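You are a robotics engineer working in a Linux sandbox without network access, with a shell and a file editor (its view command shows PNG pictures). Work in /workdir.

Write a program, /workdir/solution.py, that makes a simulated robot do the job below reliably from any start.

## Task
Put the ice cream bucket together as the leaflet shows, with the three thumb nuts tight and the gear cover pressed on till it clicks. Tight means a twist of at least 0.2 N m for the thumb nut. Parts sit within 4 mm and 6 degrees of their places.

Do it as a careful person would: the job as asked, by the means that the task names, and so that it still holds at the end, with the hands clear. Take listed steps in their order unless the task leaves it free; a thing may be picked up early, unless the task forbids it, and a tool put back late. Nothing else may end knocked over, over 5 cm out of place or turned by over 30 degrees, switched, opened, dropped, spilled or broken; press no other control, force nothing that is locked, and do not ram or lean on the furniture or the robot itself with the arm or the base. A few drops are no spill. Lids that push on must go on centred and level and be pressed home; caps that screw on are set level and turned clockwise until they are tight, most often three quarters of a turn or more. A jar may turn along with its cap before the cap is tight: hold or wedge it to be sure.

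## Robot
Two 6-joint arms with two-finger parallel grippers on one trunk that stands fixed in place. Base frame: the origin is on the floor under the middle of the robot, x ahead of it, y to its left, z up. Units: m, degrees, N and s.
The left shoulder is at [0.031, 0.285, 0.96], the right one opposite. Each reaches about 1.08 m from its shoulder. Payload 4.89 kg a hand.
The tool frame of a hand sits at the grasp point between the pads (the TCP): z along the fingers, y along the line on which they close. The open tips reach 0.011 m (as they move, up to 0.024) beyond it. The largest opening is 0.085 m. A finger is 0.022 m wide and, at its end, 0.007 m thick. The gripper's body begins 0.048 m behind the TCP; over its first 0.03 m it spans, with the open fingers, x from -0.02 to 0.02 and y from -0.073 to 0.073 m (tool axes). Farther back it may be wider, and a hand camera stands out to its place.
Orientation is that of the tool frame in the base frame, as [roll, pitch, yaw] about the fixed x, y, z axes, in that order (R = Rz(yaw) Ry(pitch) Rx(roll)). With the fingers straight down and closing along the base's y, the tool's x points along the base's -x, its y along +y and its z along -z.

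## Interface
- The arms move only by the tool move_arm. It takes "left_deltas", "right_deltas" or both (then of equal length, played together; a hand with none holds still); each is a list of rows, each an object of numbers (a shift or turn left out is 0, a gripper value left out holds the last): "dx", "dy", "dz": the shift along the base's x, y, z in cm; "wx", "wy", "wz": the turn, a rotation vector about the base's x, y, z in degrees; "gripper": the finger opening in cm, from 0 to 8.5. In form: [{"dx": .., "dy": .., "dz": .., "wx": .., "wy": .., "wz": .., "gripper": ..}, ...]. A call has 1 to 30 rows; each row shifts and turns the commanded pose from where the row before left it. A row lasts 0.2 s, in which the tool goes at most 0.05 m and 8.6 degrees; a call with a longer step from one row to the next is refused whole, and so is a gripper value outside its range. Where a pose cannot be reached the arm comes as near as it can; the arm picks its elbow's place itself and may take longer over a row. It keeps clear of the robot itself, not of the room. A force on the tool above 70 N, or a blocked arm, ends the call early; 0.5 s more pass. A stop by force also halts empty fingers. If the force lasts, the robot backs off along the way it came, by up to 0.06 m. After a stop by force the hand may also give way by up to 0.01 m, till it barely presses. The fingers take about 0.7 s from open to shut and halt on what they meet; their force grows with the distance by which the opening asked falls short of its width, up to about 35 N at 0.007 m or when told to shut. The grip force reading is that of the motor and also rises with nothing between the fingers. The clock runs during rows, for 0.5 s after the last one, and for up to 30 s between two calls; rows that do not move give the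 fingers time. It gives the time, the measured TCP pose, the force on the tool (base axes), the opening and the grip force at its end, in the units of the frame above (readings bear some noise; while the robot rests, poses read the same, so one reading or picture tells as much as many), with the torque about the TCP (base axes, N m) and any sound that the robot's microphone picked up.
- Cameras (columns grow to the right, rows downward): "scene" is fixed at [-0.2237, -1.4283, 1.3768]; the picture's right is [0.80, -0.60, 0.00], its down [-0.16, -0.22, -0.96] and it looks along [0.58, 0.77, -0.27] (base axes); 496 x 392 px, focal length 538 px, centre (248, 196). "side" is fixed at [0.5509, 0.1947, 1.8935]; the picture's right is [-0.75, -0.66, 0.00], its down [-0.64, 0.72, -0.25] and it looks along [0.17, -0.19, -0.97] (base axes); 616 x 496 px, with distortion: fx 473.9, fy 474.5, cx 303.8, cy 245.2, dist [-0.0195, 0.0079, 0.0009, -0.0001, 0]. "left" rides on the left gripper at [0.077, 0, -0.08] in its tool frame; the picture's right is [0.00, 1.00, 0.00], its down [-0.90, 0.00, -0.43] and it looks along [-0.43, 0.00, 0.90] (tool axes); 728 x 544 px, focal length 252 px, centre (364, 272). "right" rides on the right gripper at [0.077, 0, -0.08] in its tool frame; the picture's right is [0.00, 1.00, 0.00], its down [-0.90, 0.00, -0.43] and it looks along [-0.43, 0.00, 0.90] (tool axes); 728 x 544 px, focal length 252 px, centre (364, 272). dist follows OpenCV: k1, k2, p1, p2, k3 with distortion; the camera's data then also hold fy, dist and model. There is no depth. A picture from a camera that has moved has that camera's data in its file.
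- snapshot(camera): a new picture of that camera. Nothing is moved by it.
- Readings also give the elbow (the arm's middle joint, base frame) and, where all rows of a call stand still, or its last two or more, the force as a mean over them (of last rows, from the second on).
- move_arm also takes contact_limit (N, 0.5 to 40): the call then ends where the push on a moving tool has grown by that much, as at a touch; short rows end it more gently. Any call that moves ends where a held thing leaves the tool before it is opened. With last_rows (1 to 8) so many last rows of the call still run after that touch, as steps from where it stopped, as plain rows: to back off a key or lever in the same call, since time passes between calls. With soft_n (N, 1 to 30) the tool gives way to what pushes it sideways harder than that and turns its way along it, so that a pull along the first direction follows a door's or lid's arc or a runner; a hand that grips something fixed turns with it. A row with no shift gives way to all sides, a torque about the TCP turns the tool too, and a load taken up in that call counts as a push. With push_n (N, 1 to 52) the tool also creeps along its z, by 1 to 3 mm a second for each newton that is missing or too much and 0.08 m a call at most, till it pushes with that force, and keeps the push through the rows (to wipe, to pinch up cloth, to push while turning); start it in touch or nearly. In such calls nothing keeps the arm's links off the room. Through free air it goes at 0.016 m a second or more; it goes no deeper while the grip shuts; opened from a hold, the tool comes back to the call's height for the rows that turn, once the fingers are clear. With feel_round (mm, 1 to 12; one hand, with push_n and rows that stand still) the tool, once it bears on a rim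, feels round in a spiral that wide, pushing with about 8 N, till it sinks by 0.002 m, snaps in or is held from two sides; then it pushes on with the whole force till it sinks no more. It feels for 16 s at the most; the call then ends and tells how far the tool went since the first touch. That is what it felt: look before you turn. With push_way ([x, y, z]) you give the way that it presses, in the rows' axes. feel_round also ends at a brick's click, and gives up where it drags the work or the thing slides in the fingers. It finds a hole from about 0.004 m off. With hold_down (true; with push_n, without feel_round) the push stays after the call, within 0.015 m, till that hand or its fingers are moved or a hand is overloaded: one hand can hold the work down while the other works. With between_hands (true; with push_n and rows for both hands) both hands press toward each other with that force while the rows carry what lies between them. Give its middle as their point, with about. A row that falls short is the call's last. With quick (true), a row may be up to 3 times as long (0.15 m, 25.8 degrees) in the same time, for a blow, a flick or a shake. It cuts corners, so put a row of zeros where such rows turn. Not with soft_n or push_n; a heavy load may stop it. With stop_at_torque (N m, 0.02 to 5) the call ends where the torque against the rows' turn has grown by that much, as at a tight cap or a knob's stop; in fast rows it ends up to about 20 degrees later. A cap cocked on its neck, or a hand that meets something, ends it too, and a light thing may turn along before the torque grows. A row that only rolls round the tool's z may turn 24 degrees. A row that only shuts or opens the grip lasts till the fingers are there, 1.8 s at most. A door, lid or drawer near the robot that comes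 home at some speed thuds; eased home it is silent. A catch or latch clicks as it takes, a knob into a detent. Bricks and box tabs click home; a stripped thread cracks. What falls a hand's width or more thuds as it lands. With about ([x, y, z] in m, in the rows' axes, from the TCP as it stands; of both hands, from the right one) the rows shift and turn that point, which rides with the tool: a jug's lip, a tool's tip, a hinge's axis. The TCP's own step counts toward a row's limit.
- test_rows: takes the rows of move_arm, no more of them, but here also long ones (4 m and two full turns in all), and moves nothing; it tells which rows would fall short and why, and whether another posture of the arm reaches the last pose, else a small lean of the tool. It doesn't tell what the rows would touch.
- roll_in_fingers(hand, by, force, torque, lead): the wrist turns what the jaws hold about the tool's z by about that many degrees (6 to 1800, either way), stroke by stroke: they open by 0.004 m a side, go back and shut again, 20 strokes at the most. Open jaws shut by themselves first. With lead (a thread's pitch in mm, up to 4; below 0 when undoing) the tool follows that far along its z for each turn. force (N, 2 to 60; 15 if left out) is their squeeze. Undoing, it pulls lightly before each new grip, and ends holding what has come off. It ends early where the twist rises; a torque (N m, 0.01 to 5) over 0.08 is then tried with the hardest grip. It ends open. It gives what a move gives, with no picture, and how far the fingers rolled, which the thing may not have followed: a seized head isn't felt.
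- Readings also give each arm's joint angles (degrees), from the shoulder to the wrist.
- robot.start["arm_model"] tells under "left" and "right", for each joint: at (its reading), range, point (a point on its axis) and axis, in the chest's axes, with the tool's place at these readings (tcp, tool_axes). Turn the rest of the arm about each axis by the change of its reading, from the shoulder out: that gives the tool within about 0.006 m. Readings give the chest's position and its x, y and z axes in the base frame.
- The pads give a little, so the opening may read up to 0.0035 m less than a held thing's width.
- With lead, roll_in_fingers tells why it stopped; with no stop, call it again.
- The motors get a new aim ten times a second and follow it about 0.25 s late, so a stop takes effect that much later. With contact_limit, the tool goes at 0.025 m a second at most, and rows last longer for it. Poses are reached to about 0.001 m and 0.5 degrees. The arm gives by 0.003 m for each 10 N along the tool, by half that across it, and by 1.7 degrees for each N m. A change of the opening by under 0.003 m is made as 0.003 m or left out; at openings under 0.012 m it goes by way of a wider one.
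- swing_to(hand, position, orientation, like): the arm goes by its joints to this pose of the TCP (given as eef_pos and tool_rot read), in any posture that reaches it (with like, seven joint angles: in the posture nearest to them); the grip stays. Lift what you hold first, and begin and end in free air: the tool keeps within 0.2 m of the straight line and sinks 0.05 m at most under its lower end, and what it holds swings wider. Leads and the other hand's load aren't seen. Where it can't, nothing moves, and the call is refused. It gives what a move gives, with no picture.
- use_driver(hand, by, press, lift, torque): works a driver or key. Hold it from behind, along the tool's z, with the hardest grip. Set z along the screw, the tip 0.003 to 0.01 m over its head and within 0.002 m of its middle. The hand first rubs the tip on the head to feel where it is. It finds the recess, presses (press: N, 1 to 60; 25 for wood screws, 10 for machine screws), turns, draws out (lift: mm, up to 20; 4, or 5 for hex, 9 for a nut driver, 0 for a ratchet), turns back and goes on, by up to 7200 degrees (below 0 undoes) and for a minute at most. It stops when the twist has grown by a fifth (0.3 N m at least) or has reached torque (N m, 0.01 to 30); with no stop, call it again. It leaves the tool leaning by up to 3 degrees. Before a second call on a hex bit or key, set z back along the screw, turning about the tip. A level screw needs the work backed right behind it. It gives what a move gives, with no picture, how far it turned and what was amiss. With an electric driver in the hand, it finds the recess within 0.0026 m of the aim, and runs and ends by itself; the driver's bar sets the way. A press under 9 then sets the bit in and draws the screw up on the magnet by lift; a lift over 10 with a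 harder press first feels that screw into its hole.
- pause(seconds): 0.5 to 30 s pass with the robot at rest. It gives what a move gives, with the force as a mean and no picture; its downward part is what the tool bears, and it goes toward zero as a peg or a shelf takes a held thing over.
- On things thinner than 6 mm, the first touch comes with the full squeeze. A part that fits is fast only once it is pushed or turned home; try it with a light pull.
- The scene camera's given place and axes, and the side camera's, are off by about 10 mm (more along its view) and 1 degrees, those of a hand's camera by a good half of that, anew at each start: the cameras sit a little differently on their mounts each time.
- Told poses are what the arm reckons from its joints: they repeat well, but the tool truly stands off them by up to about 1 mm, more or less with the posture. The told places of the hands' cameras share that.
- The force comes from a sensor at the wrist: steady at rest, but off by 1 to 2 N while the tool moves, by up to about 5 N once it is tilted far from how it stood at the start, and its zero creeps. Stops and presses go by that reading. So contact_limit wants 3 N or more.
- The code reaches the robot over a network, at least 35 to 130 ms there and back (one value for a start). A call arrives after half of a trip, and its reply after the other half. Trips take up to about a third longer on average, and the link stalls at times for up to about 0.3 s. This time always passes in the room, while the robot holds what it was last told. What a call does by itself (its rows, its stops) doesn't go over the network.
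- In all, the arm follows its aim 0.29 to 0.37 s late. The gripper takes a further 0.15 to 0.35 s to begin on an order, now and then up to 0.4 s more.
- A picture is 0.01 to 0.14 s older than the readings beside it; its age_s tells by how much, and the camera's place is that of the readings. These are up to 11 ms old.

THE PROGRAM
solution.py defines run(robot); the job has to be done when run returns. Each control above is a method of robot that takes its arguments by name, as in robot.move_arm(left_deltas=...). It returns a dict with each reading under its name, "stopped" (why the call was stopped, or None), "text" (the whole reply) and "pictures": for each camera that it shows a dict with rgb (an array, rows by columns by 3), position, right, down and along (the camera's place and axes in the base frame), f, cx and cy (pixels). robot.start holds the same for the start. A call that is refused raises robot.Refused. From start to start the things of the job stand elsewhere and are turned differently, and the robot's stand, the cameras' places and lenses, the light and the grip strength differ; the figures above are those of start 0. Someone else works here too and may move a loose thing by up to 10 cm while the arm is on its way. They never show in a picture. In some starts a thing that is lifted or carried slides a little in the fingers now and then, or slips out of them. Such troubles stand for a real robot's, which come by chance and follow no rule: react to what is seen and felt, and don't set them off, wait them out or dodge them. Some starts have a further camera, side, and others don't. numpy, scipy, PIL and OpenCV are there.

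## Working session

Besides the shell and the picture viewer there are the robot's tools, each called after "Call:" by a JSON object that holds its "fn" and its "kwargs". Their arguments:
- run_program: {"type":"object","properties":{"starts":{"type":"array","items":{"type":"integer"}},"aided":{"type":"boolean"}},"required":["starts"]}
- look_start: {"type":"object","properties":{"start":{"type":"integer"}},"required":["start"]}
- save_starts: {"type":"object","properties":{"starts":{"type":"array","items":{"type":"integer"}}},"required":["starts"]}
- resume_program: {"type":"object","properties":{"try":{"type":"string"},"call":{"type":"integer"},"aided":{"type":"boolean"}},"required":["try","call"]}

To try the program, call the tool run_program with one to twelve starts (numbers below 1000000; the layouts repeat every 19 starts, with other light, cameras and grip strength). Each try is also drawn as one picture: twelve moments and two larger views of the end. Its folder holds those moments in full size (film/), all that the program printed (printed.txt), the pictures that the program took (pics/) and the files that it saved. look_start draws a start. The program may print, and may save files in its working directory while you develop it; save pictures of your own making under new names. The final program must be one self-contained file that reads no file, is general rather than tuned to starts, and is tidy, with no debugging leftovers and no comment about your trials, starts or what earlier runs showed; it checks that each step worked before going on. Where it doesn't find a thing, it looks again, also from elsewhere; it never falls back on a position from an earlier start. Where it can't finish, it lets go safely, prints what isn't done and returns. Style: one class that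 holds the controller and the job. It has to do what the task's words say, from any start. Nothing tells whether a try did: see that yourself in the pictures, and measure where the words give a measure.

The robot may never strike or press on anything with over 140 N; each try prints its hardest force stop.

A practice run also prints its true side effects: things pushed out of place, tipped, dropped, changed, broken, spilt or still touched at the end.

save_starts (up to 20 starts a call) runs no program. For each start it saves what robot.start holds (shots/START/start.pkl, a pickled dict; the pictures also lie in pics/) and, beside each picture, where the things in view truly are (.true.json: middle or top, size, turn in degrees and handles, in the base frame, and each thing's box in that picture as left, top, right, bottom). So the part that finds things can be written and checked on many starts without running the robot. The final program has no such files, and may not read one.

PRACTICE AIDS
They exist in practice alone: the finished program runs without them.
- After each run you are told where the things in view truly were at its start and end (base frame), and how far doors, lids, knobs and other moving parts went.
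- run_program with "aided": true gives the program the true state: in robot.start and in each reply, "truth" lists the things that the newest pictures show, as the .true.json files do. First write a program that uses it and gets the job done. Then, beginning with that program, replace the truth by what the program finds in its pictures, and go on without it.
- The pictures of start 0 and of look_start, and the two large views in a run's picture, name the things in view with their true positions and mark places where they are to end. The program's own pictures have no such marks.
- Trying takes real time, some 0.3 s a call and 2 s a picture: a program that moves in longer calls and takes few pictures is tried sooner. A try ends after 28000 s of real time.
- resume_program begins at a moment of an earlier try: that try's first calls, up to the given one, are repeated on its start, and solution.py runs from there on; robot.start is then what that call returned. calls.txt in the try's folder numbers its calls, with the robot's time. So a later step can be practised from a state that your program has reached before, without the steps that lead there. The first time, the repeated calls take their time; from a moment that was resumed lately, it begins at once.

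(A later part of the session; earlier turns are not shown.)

```bash
cd /workdir; ls; ls dev runs; cat dev/base.py; cat dev/geo.py
```

```text
dev
pics
runs
shots
solution.py
start0
dev:
ba.py
base.py
cal004.pkl
e1.py
e2.py
e3.py
e4.py
geo.py
grip.py
meas.py
mont.py
overlay.py
shapes0.py
siftcal.py

runs:
002_start0
003_start0
004_start0
004_start3
004_start8
005_start0
import math, pickle, time
import numpy as np, cv2
from scipy.spatial.transform import Rotation as Rot

def rz(a):
    return Rot.from_euler('z', a, degrees=True).as_matrix()
DOWN = np.diag([-1.0, 1.0, -1.0])
CAMR = np.array([[0, -0.902, -0.4315], [1, 0, 0], [0, -0.4315, 0.902]])

class Bot:
    def __init__(s, robot):
        s.r = robot; s.last = dict(robot.start); s.n = 0
    def pos(s, h): return np.array(s.last[h + '_eef_pos'], float)
    def rot(s, h): return Rot.from_euler('xyz', s.last[h + '_tool_rot'], degrees=True).as_matrix()
    def rows(s, h, p, R, step=0.045, turn=8.0, grip=None, n=None):
        d = np.asarray(p) - s.pos(h)
        w = Rot.from_matrix(R @ s.rot(h).T).as_rotvec(degrees=True)
        n = n or max(1, int(math.ceil(max(np.linalg.norm(d) / step, np.linalg.norm(w) / turn))))
        row = dict(dx=d[0]*100/n, dy=d[1]*100/n, dz=d[2]*100/n, wx=w[0]/n, wy=w[1]/n, wz=w[2]/n)
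        row = {k: float(v) for k, v in row.items()}
        if grip is not None: row['gripper'] = grip * 100
        return [dict(row) for _ in range(n)]
    def call(s, h, rows, **kw):
        out = None
        for i in range(0, len(rows), 30):
            out = s.r.move_arm(**{h + '_deltas': rows[i:i+30]}, **kw)
            s.last.update(out)
            if out['stopped']:
                print('stopped', out['stopped']); break
        return out
    def go(s, h, p, R=None, step=0.045, turn=8.0, grip=None, **kw):
        R = s.rot(h) if R is None else R
        out = s.call(h, s.rows(h, p, R, step, turn, grip), **kw)
        print('go', h, np.round(p, 4), '->', s.pos(h), s.last[h + '_tool_rot'], 'F', s.last[h + '_contact_force'], 'T', s.last[h+'_torque'], 'gap', s.last[h+'_finger_gap'], 't', s.last['time'], out.get('sound') or '')
        return out
    def grip(s, h, g, n=1):
        out = s.call(h, [dict(gripper=g * 100)] * n)
        print('grip', h, g, '->', s.last[h+'_finger_gap'], s.last[h+'_gripper_force'], 'F', s.last[h + '_contact_force'], 'T', s.last[h+'_torque'])
        return out
    def look(s, h, target, along, dist, right=(0, 1, 0)):
        a = np.array(along, float); a /= np.linalg.norm(a)
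        r = np.array(right, float); r -= a * (r @ a); r /= np.linalg.norm(r)
        C = np.c_[r, np.cross(a, r), a]
        R = C @ CAMR.T
        u, _, vt = np.linalg.svd(R); R = u @ vt
        p = np.array(target) - a * dist - R @ np.array([0.077, 0, -0.08])
        return s.go(h, p, R)
    def snap(s, cam, name):
        out = s.r.snapshot(camera=cam)
        pic = out['pictures'][cam]
        pickle.dump(dict(pic=pic, truth=out.get('truth'), last={k: v for k, v in s.last.items() if k not in ('pictures',)}), open(name + '.pkl', 'wb'))
        cv2.imwrite(name + '.png', pic['rgb'][..., ::-1])
        return pic

def ik(h, p, R):
    """joint angles (6) and the stretch of the two long links, or None"""
    sg = 1.0 if h == 'left' else -1.0
    m = np.array([1, sg, 1.0])
    z = R[:, 2] * m; x = R[:, 0] * m
    w = np.asarray(p) * m - 0.242 * z - np.array([0.06, 0.42, 0.96])
    d = math.hypot(w[0], w[1])
    if d < 0.14: return None
    phi = math.atan2(w[1], w[0]) + math.asin(0.134 / d)
    u = np.array([math.cos(phi), math.sin(phi), 0]); n = np.array([math.sin(phi), -math.cos(phi), 0])
    a = np.cross(n, z); a /= np.linalg.norm(a)
    p4 = w - 0.1 * a
    r, hh = p4 @ u, p4[2]
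    L = math.hypot(r, hh)
    c = (L * L - 0.425 ** 2 - 0.392 ** 2) / (2 * 0.425 * 0.392)
    el = math.degrees(math.acos(np.clip(c, -1, 1)))
    sh = math.degrees(math.atan2(r, hh) - math.atan2(0.392 * math.sin(math.radians(el)), 0.425 + 0.392 * math.cos(math.radians(el))))
    w1 = sh + el + math.degrees(math.atan2(a[2], a @ u))
    w2 = math.degrees(math.acos(np.clip(z @ n, -1, 1)))
    w3 = math.degrees(math.atan2(-x @ np.cross(-z, a), -x @ a))
    return np.array([-math.degrees(phi), sh, el, w1, w2, w3]), L

def tilted(yaw, tilt):
    return rz(yaw) @ Rot.from_euler('y', -tilt, degrees=True).as_matrix() @ DOWN
def truth(b, show=()):
    T = {}
    for cam in ('side', 'scene'):
        for t in b.r.snapshot(camera=cam)['truth']:
            T.setdefault(t['name'], [])
            if t['centre'] not in [x['centre'] for x in T[t['name']]]: T[t['name']].append(t)
        if all(n in T for n in show): break
    for n in show: print('   TRUE', n, [(t['centre'], t['yaw'], t['tilt'], t['foot_top_z']) for t in T.get(n, [])])
    return T
def extra(o):
    return [l for l in o['text'].split('\n') if not l.startswith(('left', 'right', 'chest', 'time'))]
"""Puts the ice cream bucket together: can, dasher, lid, frame, three nuts, crown gear, crank, cover."""
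import math
from types import SimpleNamespace

import cv2
import numpy as np
from scipy.spatial.transform import Rotation

UP = np.array([0.0, 0.0, 1.0])


# ---------------------------------------------------------------- poses (4 x 4 matrices)

def turn(axis, degrees):
    return Rotation.from_rotvec(np.asarray(axis, float) * degrees, degrees=True).as_matrix()


def pose(place=(0, 0, 0), yaw=0.0, pitch=0.0, roll=0.0):
    out = np.eye(4)
    out[:3, :3] = Rotation.from_euler('xyz', [roll, pitch, yaw], degrees=True).as_matrix()
    out[:3, 3] = place
    return out


def inverse(a):
    out = np.eye(4)
    out[:3, :3] = a[:3, :3].T
    out[:3, 3] = -a[:3, :3].T @ a[:3, 3]
    return out


def carry(a, points):
    return np.asarray(points, float) @ a[:3, :3].T + a[:3, 3]


def nudged(a, step):
    """The pose shifted by step[:3] and turned about its own origin by step[3:] (rad), in the outer axes."""
    out = a.copy()
    out[:3, 3] += step[:3]
    out[:3, :3] = Rotation.from_rotvec(step[3:]).as_matrix() @ a[:3, :3]
    return out


def difference(a, b):
    """The step that takes pose b to pose a."""
    return np.r_[a[:3, 3] - b[:3, 3], Rotation.from_matrix(a[:3, :3] @ b[:3, :3].T).as_rotvec()]


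def yaw_of(a):
    return math.degrees(math.atan2(a[1, 0], a[0, 0]))


def lean_of(a):
    return math.degrees(math.acos(min(1.0, max(-1.0, a[2, 2]))))


def wrap(degrees, period=360.0):
    return (degrees + period / 2) % period - period / 2


def unit(v):
    return v / np.maximum(np.linalg.norm(v, axis=-1, keepdims=True), 1e-12)


# ---------------------------------------------------------------- solids (given in mm)

def rod(stuff, foot, length, radius, bore=0.0, along='z', yaw=0.0):
    """A cylinder or cone; radius and bore are one value, or one for each end."""
    frame = pose(yaw=yaw) @ pose(np.array(foot) / 1000, pitch=90 * (along == 'x'))
    return SimpleNamespace(stuff=stuff, frame=frame, half=None, length=length / 1000,
                           radius=np.ones(2) * radius / 1000, bore=np.ones(2) * bore / 1000)


def box(stuff, xs, ys, zs, yaw=0.0, roll=0.0):
    spans = np.array([xs, ys, zs]) / 1000
    return SimpleNamespace(stuff=stuff, frame=pose(yaw=yaw) @ pose(spans.mean(1), roll=roll),
                           half=(spans[:, 1] - spans[:, 0]) / 2)


def cone_span(eye, rays, radius, length):
    """Where rays enter and leave an endless cone about z."""
    slope = (radius[1] - radius[0]) / length
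    r0, dr = radius[0] + slope * eye[2], slope * rays[:, 2]
    a = rays[:, 0] ** 2 + rays[:, 1] ** 2 - dr ** 2
    a = np.where(abs(a) < 1e-14, 1e-14, a)
    b = rays[:, :2] @ eye[:2] - r0 * dr
    square = b * b - a * (eye[:2] @ eye[:2] - r0 ** 2)
    root = np.sqrt(np.maximum(square, 0))
    t0, t1 = (-b - root) / a, (-b + root) / a
    enter = np.where((a < 0) & (dr < 0), -np.inf, t0)
    leave = np.where((a < 0) & (dr > 0), np.inf, t1)
    missed = (square < 0) & (a > 0)
    return np.where(missed, np.inf, enter), np.where(missed, -np.inf, leave)


def first_hit(solids, eye, rays):
    """For each ray, the multiple of it at which it first meets a solid, and that solid's index (or -1)."""
    best, which = np.full(len(rays), np.inf), np.full(len(rays), -1)
    for index, solid in enumerate(solids):
        o = (eye - solid.frame[:3, 3]) @ solid.frame[:3, :3]
        d = rays @ solid.frame[:3, :3]
        d = np.where(abs(d) < 1e-12, 1e-12, d)
        if solid.half is not None:
            a, b = (-solid.half - o) / d, (solid.half - o) / d
            enter, leave = np.minimum(a, b).max(1), np.maximum(a, b).min(1)
        else:
            a, b = -o[2] / d[:, 2], (solid.length - o[2]) / d[:, 2]
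            enter, leave = cone_span(o, d, solid.radius, solid.length)
            enter, leave = np.maximum(enter, np.minimum(a, b)), np.minimum(leave, np.maximum(a, b))
            if solid.bore[0]:
                a, b = cone_span(o, d, solid.bore, solid.length)
                enter = np.where((a <= enter) & (enter <= b), b, enter)
        hit = (enter < leave) & (enter > 0) & (enter < best)
        best[hit], which[hit] = enter[hit], index
    return best, which


def distance_to(solids, points):
    """How far each point lies outside the nearest of the solids (below zero: inside)."""
    best = np.full(len(points), np.inf)
    for solid in solids:
        p = (points - solid.frame[:3, 3]) @ solid.frame[:3, :3]
        if solid.half is not None:
            over = abs(p) - solid.half
        else:
            share, r = np.clip(p[:, 2] / solid.length, 0, 1), np.hypot(p[:, 0], p[:, 1])
            radial = r - np.interp(share, [0, 1], solid.radius)
            if solid.bore[0]:
                radial = np.maximum(radial, np.interp(share, [0, 1], solid.bore) - r)
            over = np.c_[radial, abs(p[:, 2] - solid.length / 2) - solid.length / 2]
        best = np.minimum(best, np.linalg.norm(np.maximum(over, 0), axis=1) + np.minimum(over.max(1), 0))
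    return best


def stations(length, spacing):
    count = max(1, round(length / spacing))
    return (np.arange(count) + 0.5) / count


def edges_of(solid, spacing, eye=None):
    """Rows of (point, tangent, outward normal) on a solid's sharp edges, or on a rod's outline from an eye."""
    rows = []
    if solid.half is not None:
        for k in range(3 if eye is None else 0):
            for signs in ((1, 1), (1, -1), (-1, 1), (-1, -1)):
                out = np.insert(np.array(signs, float), k, 0)
                along = np.outer(2 * stations(2 * solid.half[k], spacing) - 1, np.eye(3)[k])
                rows.append(np.broadcast_arrays((out + along) * solid.half, np.eye(3)[k], unit(out)))
    elif eye is None:
        for radii, side in ((solid.radius, 1), (solid.bore, -1)):
            for end in (0, 1) if radii[0] else ():
                angle = 2 * np.pi * stations(max(2 * np.pi * radii[end], 16 * spacing), spacing)
                radial = np.c_[np.cos(angle), np.sin(angle), 0 * angle]
                rows.append((radial * radii[end] + UP * end * solid.length, np.cross(UP, radial),
                             unit(side * radial + (2 * end - 1) * UP)))
    else:
        o = (eye - solid.frame[:3, 3]) @ solid.frame[:3, :3]
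        slope = (solid.radius[1] - solid.radius[0]) / solid.length
        cosine = (solid.radius[0] + slope * o[2]) / max(math.hypot(o[0], o[1]), 1e-9)
        for side in (1, -1) if abs(cosine) < 0.95 else ():
            angle = math.atan2(o[1], o[0]) + side * math.acos(cosine)
            radial = np.array([math.cos(angle), math.sin(angle), 0])
            line = UP + slope * radial
            points = radial * solid.radius[0] + np.outer(stations(solid.length, spacing) * solid.length, line)
            rows.append(np.broadcast_arrays(points, unit(line), radial))
    if not rows:
        return np.zeros((0, 3, 3))
    rows = np.concatenate([np.stack(row, 1) for row in rows]) @ solid.frame[:3, :3].T
    rows[:, 0] += solid.frame[:3, 3]
    return rows
```

```bash
cd /workdir; cat dev/shapes0.py; cat dev/overlay.py; cat dev/ba.py; cat dev/grip.py
```

```text
STUDS = (75.0, 180.0, -75.0)
def build(p):
    g = lambda k, v: p.setdefault(k, float(v))
    S = {}
    H=g('b.H',140); r0=g('b.r0',88); r1=g('b.r1',100); i0=g('b.i0',78); i1=g('b.i1',90); fl=g('b.floor',12)
    R=g('b.stud_r',114)
    wall=lambda z: r0+(r1-r0)*z/H+g('b.hoop',0.7)
    S['bucket'] = [rod('wood',(0,0,0),H,np.array([r0,r1]),np.array([i0,i1])), rod('wood',(0,0,0),fl,i0+(i1-i0)*fl/H),
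        rod('iron',(0,0,fl),g('b.seat_z',26)-fl,g('b.seat_o',55),g('b.seat_i',51))]
    for a,b in ((g('b.h0',22),g('b.h1',36)),(g('b.h2',96),g('b.h3',110))):
        S['bucket'].append(rod('iron',(0,0,a),b-a,np.array([wall(a),wall(b)]),np.array([wall(a),wall(b)])-1))
    for a in STUDS:
        w=g('b.lug_w',13)
        S['bucket'] += [box('iron',(g('b.lug0',99),g('b.lug1',126)),(-w,w),(g('b.lugz0',141),g('b.lugz',146)),a),
                        rod('steel',(R,0,p['b.lugz']),g('b.top',175)-p['b.lugz'],g('b.stud',2.8),yaw=a)]
    S['can'] = [rod('shiny',(0,0,0),g('c.H',115),g('c.r',48.5),g('c.i',46)), rod('steel',(0,0,0),g('c.floor',3),p['c.i'])]
    S['lid'] = [rod('steel',(0,0,0),g('l.h',13),g('l.r',53),g('l.bore',6)), rod('steel',(0,0,p['l.h']),g('l.H',29)-p['l.h'],g('l.hub',14),p['l.bore'])]
    t=g('f.t',10); te=g('f.te',10); w=g('f.w',9.5); th=g('f.th',10)
    S['frame'] = [rod('red',(0,0,0),th,g('f.hub',37),g('f.bore',6)), rod('red',(0,0,th),g('f.ringz',17)-th,g('f.ring_o',32),g('f.ring_i',28)),
        box('red',(35,g('f.end',117)),(-g('f.w2',10.5),p['f.w2']),(0,t))]
    for a in STUDS:
        S['frame'] += [box('red',(35,106),(-w,w),(0,t),a), rod('red',(g('f.R',114),0,0),te,g('f.eye',12),g('f.hole',4),yaw=a)]
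    for x0,x1 in ((g('f.k0',44),g('f.k1',52)),(g('f.k2',109),p['f.end'])):
        kw=g('f.kw',11); ks=g('f.ks',5.5); kz=g('f.kz',31); kt=g('f.kt',45.5)
        S['frame'] += [box('red',(x0,x1),(-kw,kw),(t,kz)), box('red',(x0,x1),(ks,kw),(kz,kt)), box('red',(x0,x1),(-kw,-ks),(kz,kt))]
    S['nut'] = [rod('brass',(0,0,0),g('n.H',17),g('n.r',12.8),g('n.bore',3))]
    S['gear'] = [rod('brass',(0,0,0),g('g.h',7),g('g.r',26),g('g.bore',5.5)), rod('brass',(0,0,p['g.h']),g('g.H',22)-p['g.h'],g('g.hub',10.5),p['g.bore'])]
    S['cover'] = [rod('red',(0,0,0),g('v.h',48),g('v.r',36)), rod('red',(0,0,p['v.h']),g('v.H',66)-p['v.h'],g('v.knob',8.5))]
    S['dasher'] = [rod('shiny',(0,0,0),g('d.H',165),g('d.r',4.5)),
        box('steel',(-g('d.R',44),p['d.R']),(-g('d.t',2.5),p['d.t']),(0,g('d.z1',9))), box('steel',(-p['d.R'],p['d.R']),(-p['d.t'],p['d.t']),(g('d.z2',88),g('d.z3',98)))]
    for sg in (1,-1):
        S['dasher'].append(box('wood',sorted((sg*g('d.s0',37),sg*p['d.R'])),(-g('d.st',2),p['d.st']),(p['d.z1'],p['d.z2'])))
    for k,z in enumerate((20,45,70)):
        z=g('d.p%d'%k,z); S['dasher'].append(box('steel',(-g('d.pR',40),p['d.pR']),(-g('d.pt',1.5),p['d.pt']),(z-g('d.ph',4),z+p['d.ph']),90,0))
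    x=lambda k,v:g('k.'+k,v)
    S['crank'] = [rod('steel',(x('p1',29),0,0),x('a0',135)-p['k.p1'],x('r',4),along='x'), rod('brass',(x('p0',18),0,0),p['k.p1']-p['k.p0'],x('pr',13.5),along='x'),
        rod('steel',(x('c0',104),0,0),x('cw',3.5),x('cr',7.5),along='x'), rod('steel',(x('c1',118.5),0,0),p['k.cw'],p['k.cr'],along='x'),
        box('shiny',(p['k.a0'],x('a1',140)),(-x('aw',7),p['k.aw']),(x('az0',-77),x('az1',7))),
        rod('brown',(p['k.a1'],0,x('hz',-69.5)),x('h1',160)-p['k.a1'],np.array([x('hr0',7.5),x('hr1',11)]),along='x'),
        rod('brown',(p['k.h1'],0,p['k.hz']),x('h2',186)-p['k.h1'],p['k.hr1'],along='x'),
        rod('brown',(p['k.h2'],0,p['k.hz']),x('h3',195)-p['k.h2'],np.array([p['k.hr1'],x('hr2',7)]),along='x')]
    S['rest'] = [box('wood',(-g('r.a',51),p['r.a']),(-g('r.b',40),p['r.b']),(0,g('r.t',12)))]
    for x0,x1 in ((g('r.k0',-32),g('r.k1',-24)),(g('r.k2',33),g('r.k3',41))):
        kw=g('r.kw',11); ks=g('r.ks',5.5); kz=g('r.kz',90); kt=g('r.kt',104)
        S['rest'] += [box('wood',(x0,x1),(-kw,kw),(p['r.t'],kz)), box('wood',(x0,x1),(ks,kw),(kz,kt)), box('wood',(x0,x1),(-kw,-ks),(kz,kt))]
    return S
exec(open('dev/meas.py').read())
exec(open('dev/geo.py').read().replace('def unit','def unit'))
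exec(open('dev/shapes0.py').read())
import json
NAMES={'ice cream bucket':'bucket','cream can':'can','dasher':'dasher','can lid':'lid','gear frame':'frame','crown gear':'gear','bucket crank':'crank','gear cover':'cover','thumb nut':'nut','crank rest':'rest'}
MID={'bucket':(-0.013,0,0.0875),'can':(0,0,0.0575),'dasher':(0,0,0.0825),'lid':(0,0,0.0145),'frame':(-0.0045,0,0.023),'gear':(0,0,0.011),'cover':(0,0,0.033),'nut':(0,0,0.0085),'rest':(0,0,0.052),'crank':(0.1065,0,-0.033)}
def true_pose(t):
    n=NAMES[t['name']]
    T=pose(t['centre'],t['yaw'],-t['tilt'] if n=='crank' else 0)@pose(-np.array(MID[n]))
    if n!='crank' and t['foot_top_z'][0]==0.74: T[2,3]=0.74
    return n,T
def true_things(s):
    seen={}
    for f in glob.glob(f'shots/{s%19}/pics/*.true.json'):
        for t in json.load(open(f))['things']:
            if t['name'] in NAMES: seen[(t['name'],tuple(t['centre']))]=t
    return [true_pose(t) for k,t in sorted(seen.items())]
def all_edges(solids,T,eye,sp):
    e=carry(inverse(T),eye)
    E=np.concatenate([edges_of(s,sp) for s in solids]+[edges_of(s,sp,e) for s in solids]);return E,e
def visible(solids,E,e):
    Q=E[:,0]+0.0004*E[:,2]
    return (first_hit(solids,e,Q-e)[0]>1)&(distance_to(solids,Q)>0.00012)
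def draw(c,solids,T,size=460,sp=0.002):
    E,e=all_edges(solids,T,c[2],sp);E=E[visible(solids,E,e)];uv=proj(c,carry(T,E[:,0]))
    lo=np.maximum(uv.min(0),0);hi=np.minimum(uv.max(0),[728,544]);m=(lo+hi)/2;half=max((hi-lo).max()/2+6,20);k=size/2/half
    A=np.array([[k,0,size/2-k*m[0]],[0,k,size/2-k*m[1]]]);im=cv2.warpAffine(c[0][...,::-1],A,(size,size),flags=cv2.INTER_CUBIC)
    im=(255*(im/255.)**0.8).astype(np.uint8)
    for p in uv@A[:,:2].T+A[:,2]:
        if 0<=p[0]<size-1 and 0<=p[1]<size-1: im[int(p[1]+.5),int(p[0]+.5)]=(255,255,0); im[int(p[1]+.5)-1,int(p[0]+.5)]=(255,0,0)
    return im
exec(open('dev/overlay.py').read());exec(open('dev/grip.py').read())
import os
F=251.7;CC=np.array([363.5,271.5])
MIX=np.array([[0.35,0.35,0.35],[1,-1,0],[0.3,0.3,-0.6]],np.float32)
MOUNT=np.eye(4);MOUNT[:3,:3]=CAMR;MOUNT[:3,3]=TM
def mkview(f,key,h):
    D=pickle.load(open(f,'rb'));rgb,Rt,pt=load(f,h,'cam');T=np.eye(4);T[:3,:3]=Rt;T[:3,3]=pt
    im=cv2.GaussianBlur(rgb.astype(np.float32)@MIX.T,(0,0),0.6)
    return SimpleNamespace(f=f,key=key,h=h,rgb=rgb,tool=T,tcp=np.array(D['last'][h+'_eef_pos']),gap=D['last'][h+'_finger_gap'],gx=cv2.Sobel(im,-1,1,0,scale=1/8).astype(np.float16),gy=cv2.Sobel(im,-1,0,1,scale=1/8).astype(np.float16),g=None,d=np.zeros(6))
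def pr(C,P):
    q=(P-C[:3,3])@C[:3,:3];return q[:,:2]/np.maximum(q[:,2:],1e-3)*F+CC
def match(gx,gy,uv,n,w):
    s=np.arange(-w-1,w+1.01,0.5);P=(uv[:,None]+s[:,None]*n[:,None]).astype(np.float32)
    a=cv2.remap(gx,P[...,0],P[...,1],cv2.INTER_CUBIC);b=cv2.remap(gy,P[...,0],P[...,1],cv2.INTER_CUBIC)
    gn=((a*n[:,0,None,None]+b*n[:,1,None,None])**2).sum(2);gt=((a*n[:,1,None,None]-b*n[:,0,None,None])**2).sum(2)
    r=np.sqrt(gn);m=r[:,1:-1]
    sc=np.where((m>=r[:,:-2])&(m>r[:,2:])&(gn>2*gt)[:,1:-1],m/(m+12)*np.exp(-0.5*(s[1:-1]/(0.7*w))**2),0)
    k=sc.argmax(1)+1;i=np.arange(len(uv));y0,y1,y2=r[i,k-1],r[i,k],r[i,k+1]
    off=s[k]+0.25*(y0-y2)/np.minimum(y0-2*y1+y2,-1e-6)
    return off,np.where(sc.max(1)>0,y1,0)
SP={'bucket':0.004,'can':0.003,'lid':0.003,'frame':0.003,'rest':0.004,'dasher':0.003,'pads':0.002}
def pads(p,gap):
    g=lambda k,v:p.setdefault(k,float(v))
    y=gap*500+g('p.y',0);tip=tip_reach(gap)*1000+g('p.tip',0)
    return [box('hand',(-11,11),(y,y+g('p.t',7)),(tip-g('p.l',37.5),tip),a) for a in (0,180)]
def BA(views,mounts,things,p,free,ws,freecam=False):
    for w in ws:
        S=build(p);pads(p,0.08)
        idx={};n=0
        def alloc(k,m):
            nonlocal n
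            if k not in idx: idx[k]=np.arange(n,n+m);n+=m
            return idx[k]
        for k in free: alloc(k,1)
        pert={}
        for k in free:
            q=dict(p);q[k]+=1e-3;pert[k]=(build(q),q)
        blocks=[];stat={}
        for vi,v in enumerate(views):
            gx,gy=v.gx.astype(np.float32),v.gy.astype(np.float32)
            tool=nudged(v.tool,v.d);C=tool@mounts[v.key,v.h];eye=C[:3,3];hs=hand_solids(v.gap)
            th=things[v.key]
            for oi,(name,T) in enumerate(th+[('pads',tool)]):
                if name!='pads':
                    q=(T[:3,3]-eye)@C[:3,:3]
                    if q[2]<0.03 or np.linalg.norm(q)>0.5: continue
                sol=S[name] if name!='pads' else pads(p,v.gap);sp=SP.get(name,0.002)
                E,e=all_edges(sol,T,eye,sp);W=carry(T,E[:,0]);uv=pr(C,W)
                ok=(uv>6).all(1)&(uv<[722,538]).all(1)
                if name=='pads': ok&=(E[:,0,0]>0.0105)&(E[:,0,2]>tip_reach(v.gap)-0.033)&(abs(E[:,0,1])>v.gap/2+0.002)&((E[:,0,2]>tip_reach(v.gap)-0.006))
                ii=np.nonzero(ok)[0]
                if len(ii)<4: continue
                ii=ii[visible(sol,E[ii],e)]
                if name!='pads':
                    for oj,(nm,T2) in enumerate(th+[('hand',tool)]):
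                        if oj!=oi and len(ii):
                            I=inverse(T2);e2=carry(I,eye);ii=ii[first_hit(S[nm] if nm!='hand' else hs,e2,carry(I,W[ii])-e2)[0]>0.995]
                if len(ii)<4: continue
                uv=uv[ii];t=pr(C,carry(T,E[ii,0]+1e-4*E[ii,1]))-uv;nn=unit(t)[:,::-1]*[1,-1]
                off,st=match(gx,gy,uv,nn,w)
                wt=(st>2.5)*st/(st+10)/(1+(off/(0.35*w))**2)**2
                def res(C_,P_): return ((pr(C_,P_)-uv)*nn).sum(1)
                cols=[];J=[]
                I6=np.eye(6)*1e-6
                cols+=list(alloc(('m',v.key,v.h),6));J+=[res(tool@nudged(mounts[v.key,v.h],d),W[ii])*1e3 for d in I6]
                if name!='pads':
                    cols+=list(alloc(('o',v.key,oi),6));J+=[res(C,carry(nudged(T,d),E[ii,0]))*1e3 for d in I6]
                    cols+=list(alloc(('v',vi),6));J+=[res(nudged(tool,d)@mounts[v.key,v.h],W[ii])*1e3 for d in I6]
                pre={'bucket':'b','can':'c','lid':'l','frame':'f','nut':'n','gear':'g','cover':'v','dasher':'d','crank':'k','rest':'r','pads':'p'}[name]
                for k in free:
                    if k[0]==pre:
                        E2,_=all_edges(pert[k][0][name] if name!='pads' else pads(pert[k][1],v.gap),T,eye,sp)
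                        if E2.shape==E.shape: cols+=list(idx[k]);J.append(res(C,carry(T,E2[ii,0]))*1e3)
                J=np.array(J).T;blocks.append((np.array(cols),(J*wt[:,None]).T@J,(J*wt[:,None]).T@off))
                stat.setdefault(name,[]).extend(abs(off[st>5]))
        A=np.zeros((n,n));b=np.zeros(n)
        for c,a_,b_ in blocks: A[np.ix_(c,c)]+=a_;b[c]+=b_
        for k,c in idx.items():
            if k[0]=='o':
                nm=things[k[1]][k[2]][0];pw=np.array([1,1,1e8,1e8,1e8,1e-3 if nm in('bucket','frame','dasher','crank','rest') else 1e8])
                if nm=='crank': pw=np.array([1,1,1,.01,.01,.01])
                A[c,c]+=pw
            elif k[0]=='v':
                pw=np.array([20,20,20,5,5,5.])*(1 if freecam else 1e6);A[c,c]+=pw;b[c]-=pw*views[k[1]].d*1e3
            else: A[c,c]+=1 if k[0]=='m' and len(k)==3 and not isinstance(k,str) else 5
        x=np.linalg.solve(A,b)
        for k,c in idx.items():
            if isinstance(k,str): p[k]+=x[c[0]]
            elif k[0]=='m': mounts[k[1],k[2]]=nudged(mounts[k[1],k[2]],x[c]/1e3)
            elif k[0]=='o': things[k[1]][k[2]]=(things[k[1]][k[2]][0],nudged(things[k[1]][k[2]][1],x[c]/1e3))
            else: views[k[1]].d=views[k[1]].d+x[c]/1e3
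        print(w,{k:round(float(np.median(v)),2) for k,v in stat.items()},flush=True)
def allviews():
    V=[]
    for s in (0,3,8):
        for f in sorted(glob.glob(f'runs/004_start{s}/*.pkl')): V.append(mkview(f,s,'left' if f[-7]=='l' else 'right'))
    for f in sorted(glob.glob('runs/003_start0/*.pkl')):
        if 'leaf' not in f: V.append(mkview(f,0,'left' if any(k in f for k in('frame','gear','nut','bucket')) else 'right'))
    return V
def showp(p):
    last=''
    for k,v in p.items():
        if k[0]!=last: print();last=k[0]
        print(f'{k}={v:.1f}',end=' ')
    print()
if __name__=='__main__' and sys.argv[0].endswith('ba.py'):
    V=allviews();p={};build(p);pads(p,0.08)
    mounts={k:nudged(MOUNT,np.r_[CAL[k]['cam',6][3:]/1000,np.radians(CAL[k]['cam',6][:3])]) for k in CAL}
    things={s:true_things(s) for s in (0,3,8)}
    p.update({'d.pR':43,'d.ph':4.5,'d.R':42.5,'d.z3':100,'d.z2':86,'d.s0':35,'r.t':15,'l.bore':5.5})
    BA(V,mounts,things,p,[],[4,3])
    free=[k for k in p if k not in('b.i0',)]
    BA(V,mounts,things,p,free,[3,3,2.5,2,2,1.5],True);BA(V,mounts,things,p,free,[1.5,1.5],True)
    showp(p);pickle.dump((p,mounts,things,[v.d for v in V]),open('dev/ba.pkl','wb'))
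    for k,m in mounts.items(): d=difference(m,MOUNT);print(k,d[:3]*1e3,np.degrees(d[3:]),CAL[k]['cam',6])
def tip_reach(gap):
    """How far the finger tips stand beyond the TCP at this opening."""
    return 0.024 - 0.0571 * (1 - math.sqrt(1 - (gap / 0.1142 - 0.103) ** 2))


def hand_solids(gap):
    """Pads, fingers, links and body of a gripper, in its tool frame."""
    y, tip = gap * 500, tip_reach(gap) * 1000
    solids = []
    for yaw in (0, 180):
        solids += [box('hand', (-11, 11), (y, y + 7), (tip - 37.5, tip), yaw),
                   box('hand', (-8, 8), (y + 7, y + 13), (tip - 42, tip - 8), yaw),
                   box('hand', (-14, 14), (0.8 * y, y + 17), (-60, tip - 37), yaw),
                   box('hand', (-14, 14), (y + 17, y + 33), (-60, tip - 43), yaw),
                   box('hand', (-14, 14), (y, min(y + 48, 74)), (-70, tip - 57), yaw)]
    return solids + [box('hand', (-20, 20), (-68, 68), (-120, -48))]
```

```bash
cd /workdir; cat dev/meas.py; python - <<'E'
s=open('dev/ba.py').read()
s=s.replace("""        for k,c in idx.items():
            if k[0]=='o':
                nm""","""        for k,c in idx.items():
            if isinstance(k,str): A[c,c]+=5
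            elif k[0]=='o':
                nm""")
open('dev/ba.py','w').write(s)
E
time python dev/ba.py
```

```text
exec(open('dev/siftcal.py').read().split("def calib")[0])
CAL=pickle.load(open('dev/cal004.pkl','rb'))
def cam(f,s,h):
    rgb,Rt,pt=load(f,h,'cam');x=CAL[s,h]['cam',6]
    return rgb,Rt@Rot.from_rotvec(x[:3],degrees=True).as_matrix()@CAMR,pt+Rt@(TM+x[3:6]/1000)
def proj(c,P):
    q=(P-c[2])@c[1];return q[...,:2]/q[...,2:]*251.7+np.array([363.5,271.5])
def ortho(c,o,ex,ey,x0,x1,y0,y1,ppm=4,grid=10):
    xs=np.arange(x0*ppm,x1*ppm)/ppm;ys=np.arange(y1*ppm,y0*ppm,-1)/ppm
    X,Y=np.meshgrid(xs,ys);P=np.array(o)+X[...,None]*np.array(ex)/1000+Y[...,None]*np.array(ey)/1000
    uv=proj(c,P).astype(np.float32);im=cv2.remap(c[0],uv[...,0],uv[...,1],cv2.INTER_CUBIC)[...,::-1].copy()
    im=(255*(im/255.)**0.75).astype(np.uint8)
    ov=im.copy()
    for x in range(int(np.ceil(x0/grid))*grid,x1,grid):
        cv2.line(ov,(int((x-x0)*ppm),0),(int((x-x0)*ppm),5000),(255,255,0),1)
    for y in range(int(np.ceil(y0/grid))*grid,y1,grid):
        cv2.line(ov,(0,int((y1-y)*ppm)),(5000,int((y1-y)*ppm)),(255,255,0),1)
    im=cv2.addWeighted(im,0.72,ov,0.28,0)
    for x in range(int(np.ceil(x0/grid))*grid,x1,grid): cv2.putText(im,str(x),(int((x-x0)*ppm)+2,12),0,0.35,(255,255,255))
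    for y in range(int(np.ceil(y0/grid))*grid,y1,grid): cv2.putText(im,str(y),(2,int((y1-y)*ppm)-2),0,0.35,(255,255,255))
    return im
def tile(ims,cols,out):
    H=max(i.shape[0] for i in ims);W=max(i.shape[1] for i in ims);rows=(len(ims)+cols-1)//cols
    M=np.zeros((rows*H,cols*W,3),np.uint8)
    for i,im in enumerate(ims): M[i//cols*H:i//cols*H+im.shape[0],i%cols*W:i%cols*W+im.shape[1]]=im
    cv2.imwrite(out,M)
4 {'gear': 0.69, 'nut': 0.84, 'pads': 1.25, 'frame': 1.04, 'bucket': 1.16, 'crank': 0.97, 'rest': 0.9, 'lid': 0.9, 'can': 1.0, 'dasher': 0.97, 'cover': 1.02}
3 {'gear': 0.36, 'nut': 0.61, 'pads': 1.2, 'frame': 0.79, 'bucket': 1.03, 'crank': 0.77, 'rest': 0.72, 'lid': 0.57, 'can': 0.82, 'dasher': 0.88, 'cover': 0.85}
3 {'gear': 0.27, 'nut': 0.57, 'pads': 1.23, 'frame': 0.67, 'bucket': 1.01, 'crank': 0.7, 'rest': 0.63, 'lid': 0.51, 'can': 0.7, 'dasher': 0.87, 'cover': 0.8}
3 {'gear': 0.18, 'nut': 0.4, 'pads': 0.99, 'frame': 0.35, 'bucket': 0.84, 'crank': 0.43, 'rest': 0.41, 'lid': 0.15, 'can': 0.38, 'dasher': 0.73, 'cover': 0.32}
2.5 {'gear': 0.18, 'nut': 0.34, 'pads': 0.56, 'frame': 0.21, 'bucket': 0.58, 'crank': 0.36, 'rest': 0.3, 'lid': 0.11, 'can': 0.25, 'dasher': 0.54, 'cover': 0.15}
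2 {'gear': 0.17, 'nut': 0.31, 'pads': 0.67, 'frame': 0.18, 'bucket': 0.43, 'crank': 0.33, 'rest': 0.25, 'lid': 0.1, 'can': 0.23, 'dasher': 0.43, 'cover': 0.14}
2 {'gear': 0.17, 'nut': 0.31, 'pads': 0.32, 'frame': 0.17, 'bucket': 0.35, 'crank': 0.32, 'rest': 0.23, 'lid': 0.1, 'can': 0.23, 'dasher': 0.37, 'cover': 0.13}
1.5 {'gear': 0.17, 'nut': 0.3, 'pads': 0.28, 'frame': 0.17, 'bucket': 0.32, 'crank': 0.31, 'rest': 0.22, 'lid': 0.1, 'can': 0.23, 'dasher': 0.3, 'cover': 0.13}
1.5 {'gear': 0.17, 'nut': 0.3, 'pads': 0.3, 'frame': 0.16, 'bucket': 0.3, 'crank': 0.31, 'rest': 0.22, 'lid': 0.1, 'can': 0.21, 'dasher': 0.28, 'cover': 0.13}
1.5 {'gear': 0.17, 'nut': 0.3, 'pads': 0.27, 'frame': 0.16, 'bucket': 0.29, 'crank': 0.3, 'rest': 0.22, 'lid': 0.1, 'can': 0.21, 'dasher': 0.26, 'cover': 0.12}

b.H=139.8 b.r0=87.7 b.r1=99.7 b.i0=78.0 b.i1=88.5 b.floor=12.0 b.stud_r=112.9 b.seat_z=27.5 b.seat_o=53.1 b.seat_i=52.3 b.h0=16.9 b.h1=30.5 b.h2=98.8 b.h3=112.2 b.hoop=0.4 b.lug_w=13.0 b.lug0=98.3 b.lug1=124.6 b.lugz0=140.1 b.lugz=145.9 b.top=174.3 b.stud=2.5 
c.H=114.7 c.r=48.0 c.i=45.2 c.floor=3.0 
l.h=12.7 l.r=52.3 l.bore=5.6 l.H=28.7 l.hub=14.9 
f.t=10.0 f.te=11.4 f.w=9.7 f.th=11.2 f.hub=37.0 f.bore=5.9 f.ringz=17.5 f.ring_o=31.5 f.ring_i=27.4 f.end=113.7 f.w2=10.6 f.R=112.9 f.eye=12.0 f.hole=3.7 f.k0=42.1 f.k1=49.8 f.k2=106.2 f.kw=10.9 f.ks=5.6 f.kz=31.2 f.kt=44.6 
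n.H=17.0 n.r=13.4 n.bore=2.8 
g.h=6.9 g.r=26.0 g.bore=5.1 g.H=21.6 g.hub=10.4 
v.h=44.6 v.r=35.7 v.H=63.6 v.knob=8.9 
d.H=163.0 d.r=4.9 d.R=43.6 d.t=2.0 d.z1=11.7 d.z2=87.8 d.z3=99.6 d.s0=34.0 d.st=1.5 d.p0=17.0 d.pR=43.6 d.pt=2.0 d.ph=4.7 d.p1=46.0 d.p2=66.9 
k.p1=29.0 k.a0=134.6 k.r=3.9 k.p0=17.9 k.pr=13.5 k.c0=104.3 k.cw=4.0 k.cr=7.3 k.c1=119.3 k.a1=139.6 k.aw=6.2 k.az0=-76.9 k.az1=6.9 k.hz=-69.5 k.h1=159.8 k.hr0=6.8 k.hr1=9.7 k.h2=187.6 k.h3=194.8 k.hr2=6.6 
r.a=51.0 r.b=39.7 r.t=14.5 r.k0=-29.1 r.k1=-21.4 r.k2=34.8 r.k3=42.6 r.kw=11.0 r.ks=5.2 r.kz=90.1 r.kt=103.3 
p.y=-0.5 p.tip=-2.0 p.t=7.0 p.l=37.5 
(0, 'left') [ 5.229 -0.889 -4.795] [-0.05   0.059  0.015] [ 0.012  0.013  0.196  5.635 -0.355 -6.149]
(0, 'right') [ 6.849 -0.439 -4.79 ] [ 0.252 -0.164  0.233] [ 0.279 -0.122  0.299  6.486 -0.253 -5.126]
(3, 'left') [ 3.002  3.743 -3.836] [ 0.611 -0.322  0.002] [ 0.566 -0.356  0.052  3.23   3.493 -4.293]
(3, 'right') [-3.465 -0.767  9.441] [-0.127  0.088 -0.152] [-0.128  0.103 -0.146 -3.474 -0.707  9.018]
(8, 'left') [ 1.573 -4.44   7.392] [ 0.466 -0.244 -0.045] [ 0.502 -0.264  0.039  1.841 -4.121  5.007]
(8, 'right') [ 5.583 -1.671 -3.462] [ 0.168  0.305 -0.42 ] [ 0.143  0.403 -0.348  5.056 -1.77  -1.72 ]
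real	2m49.134s
user	4m9.051s
sys	0m0.671s
```

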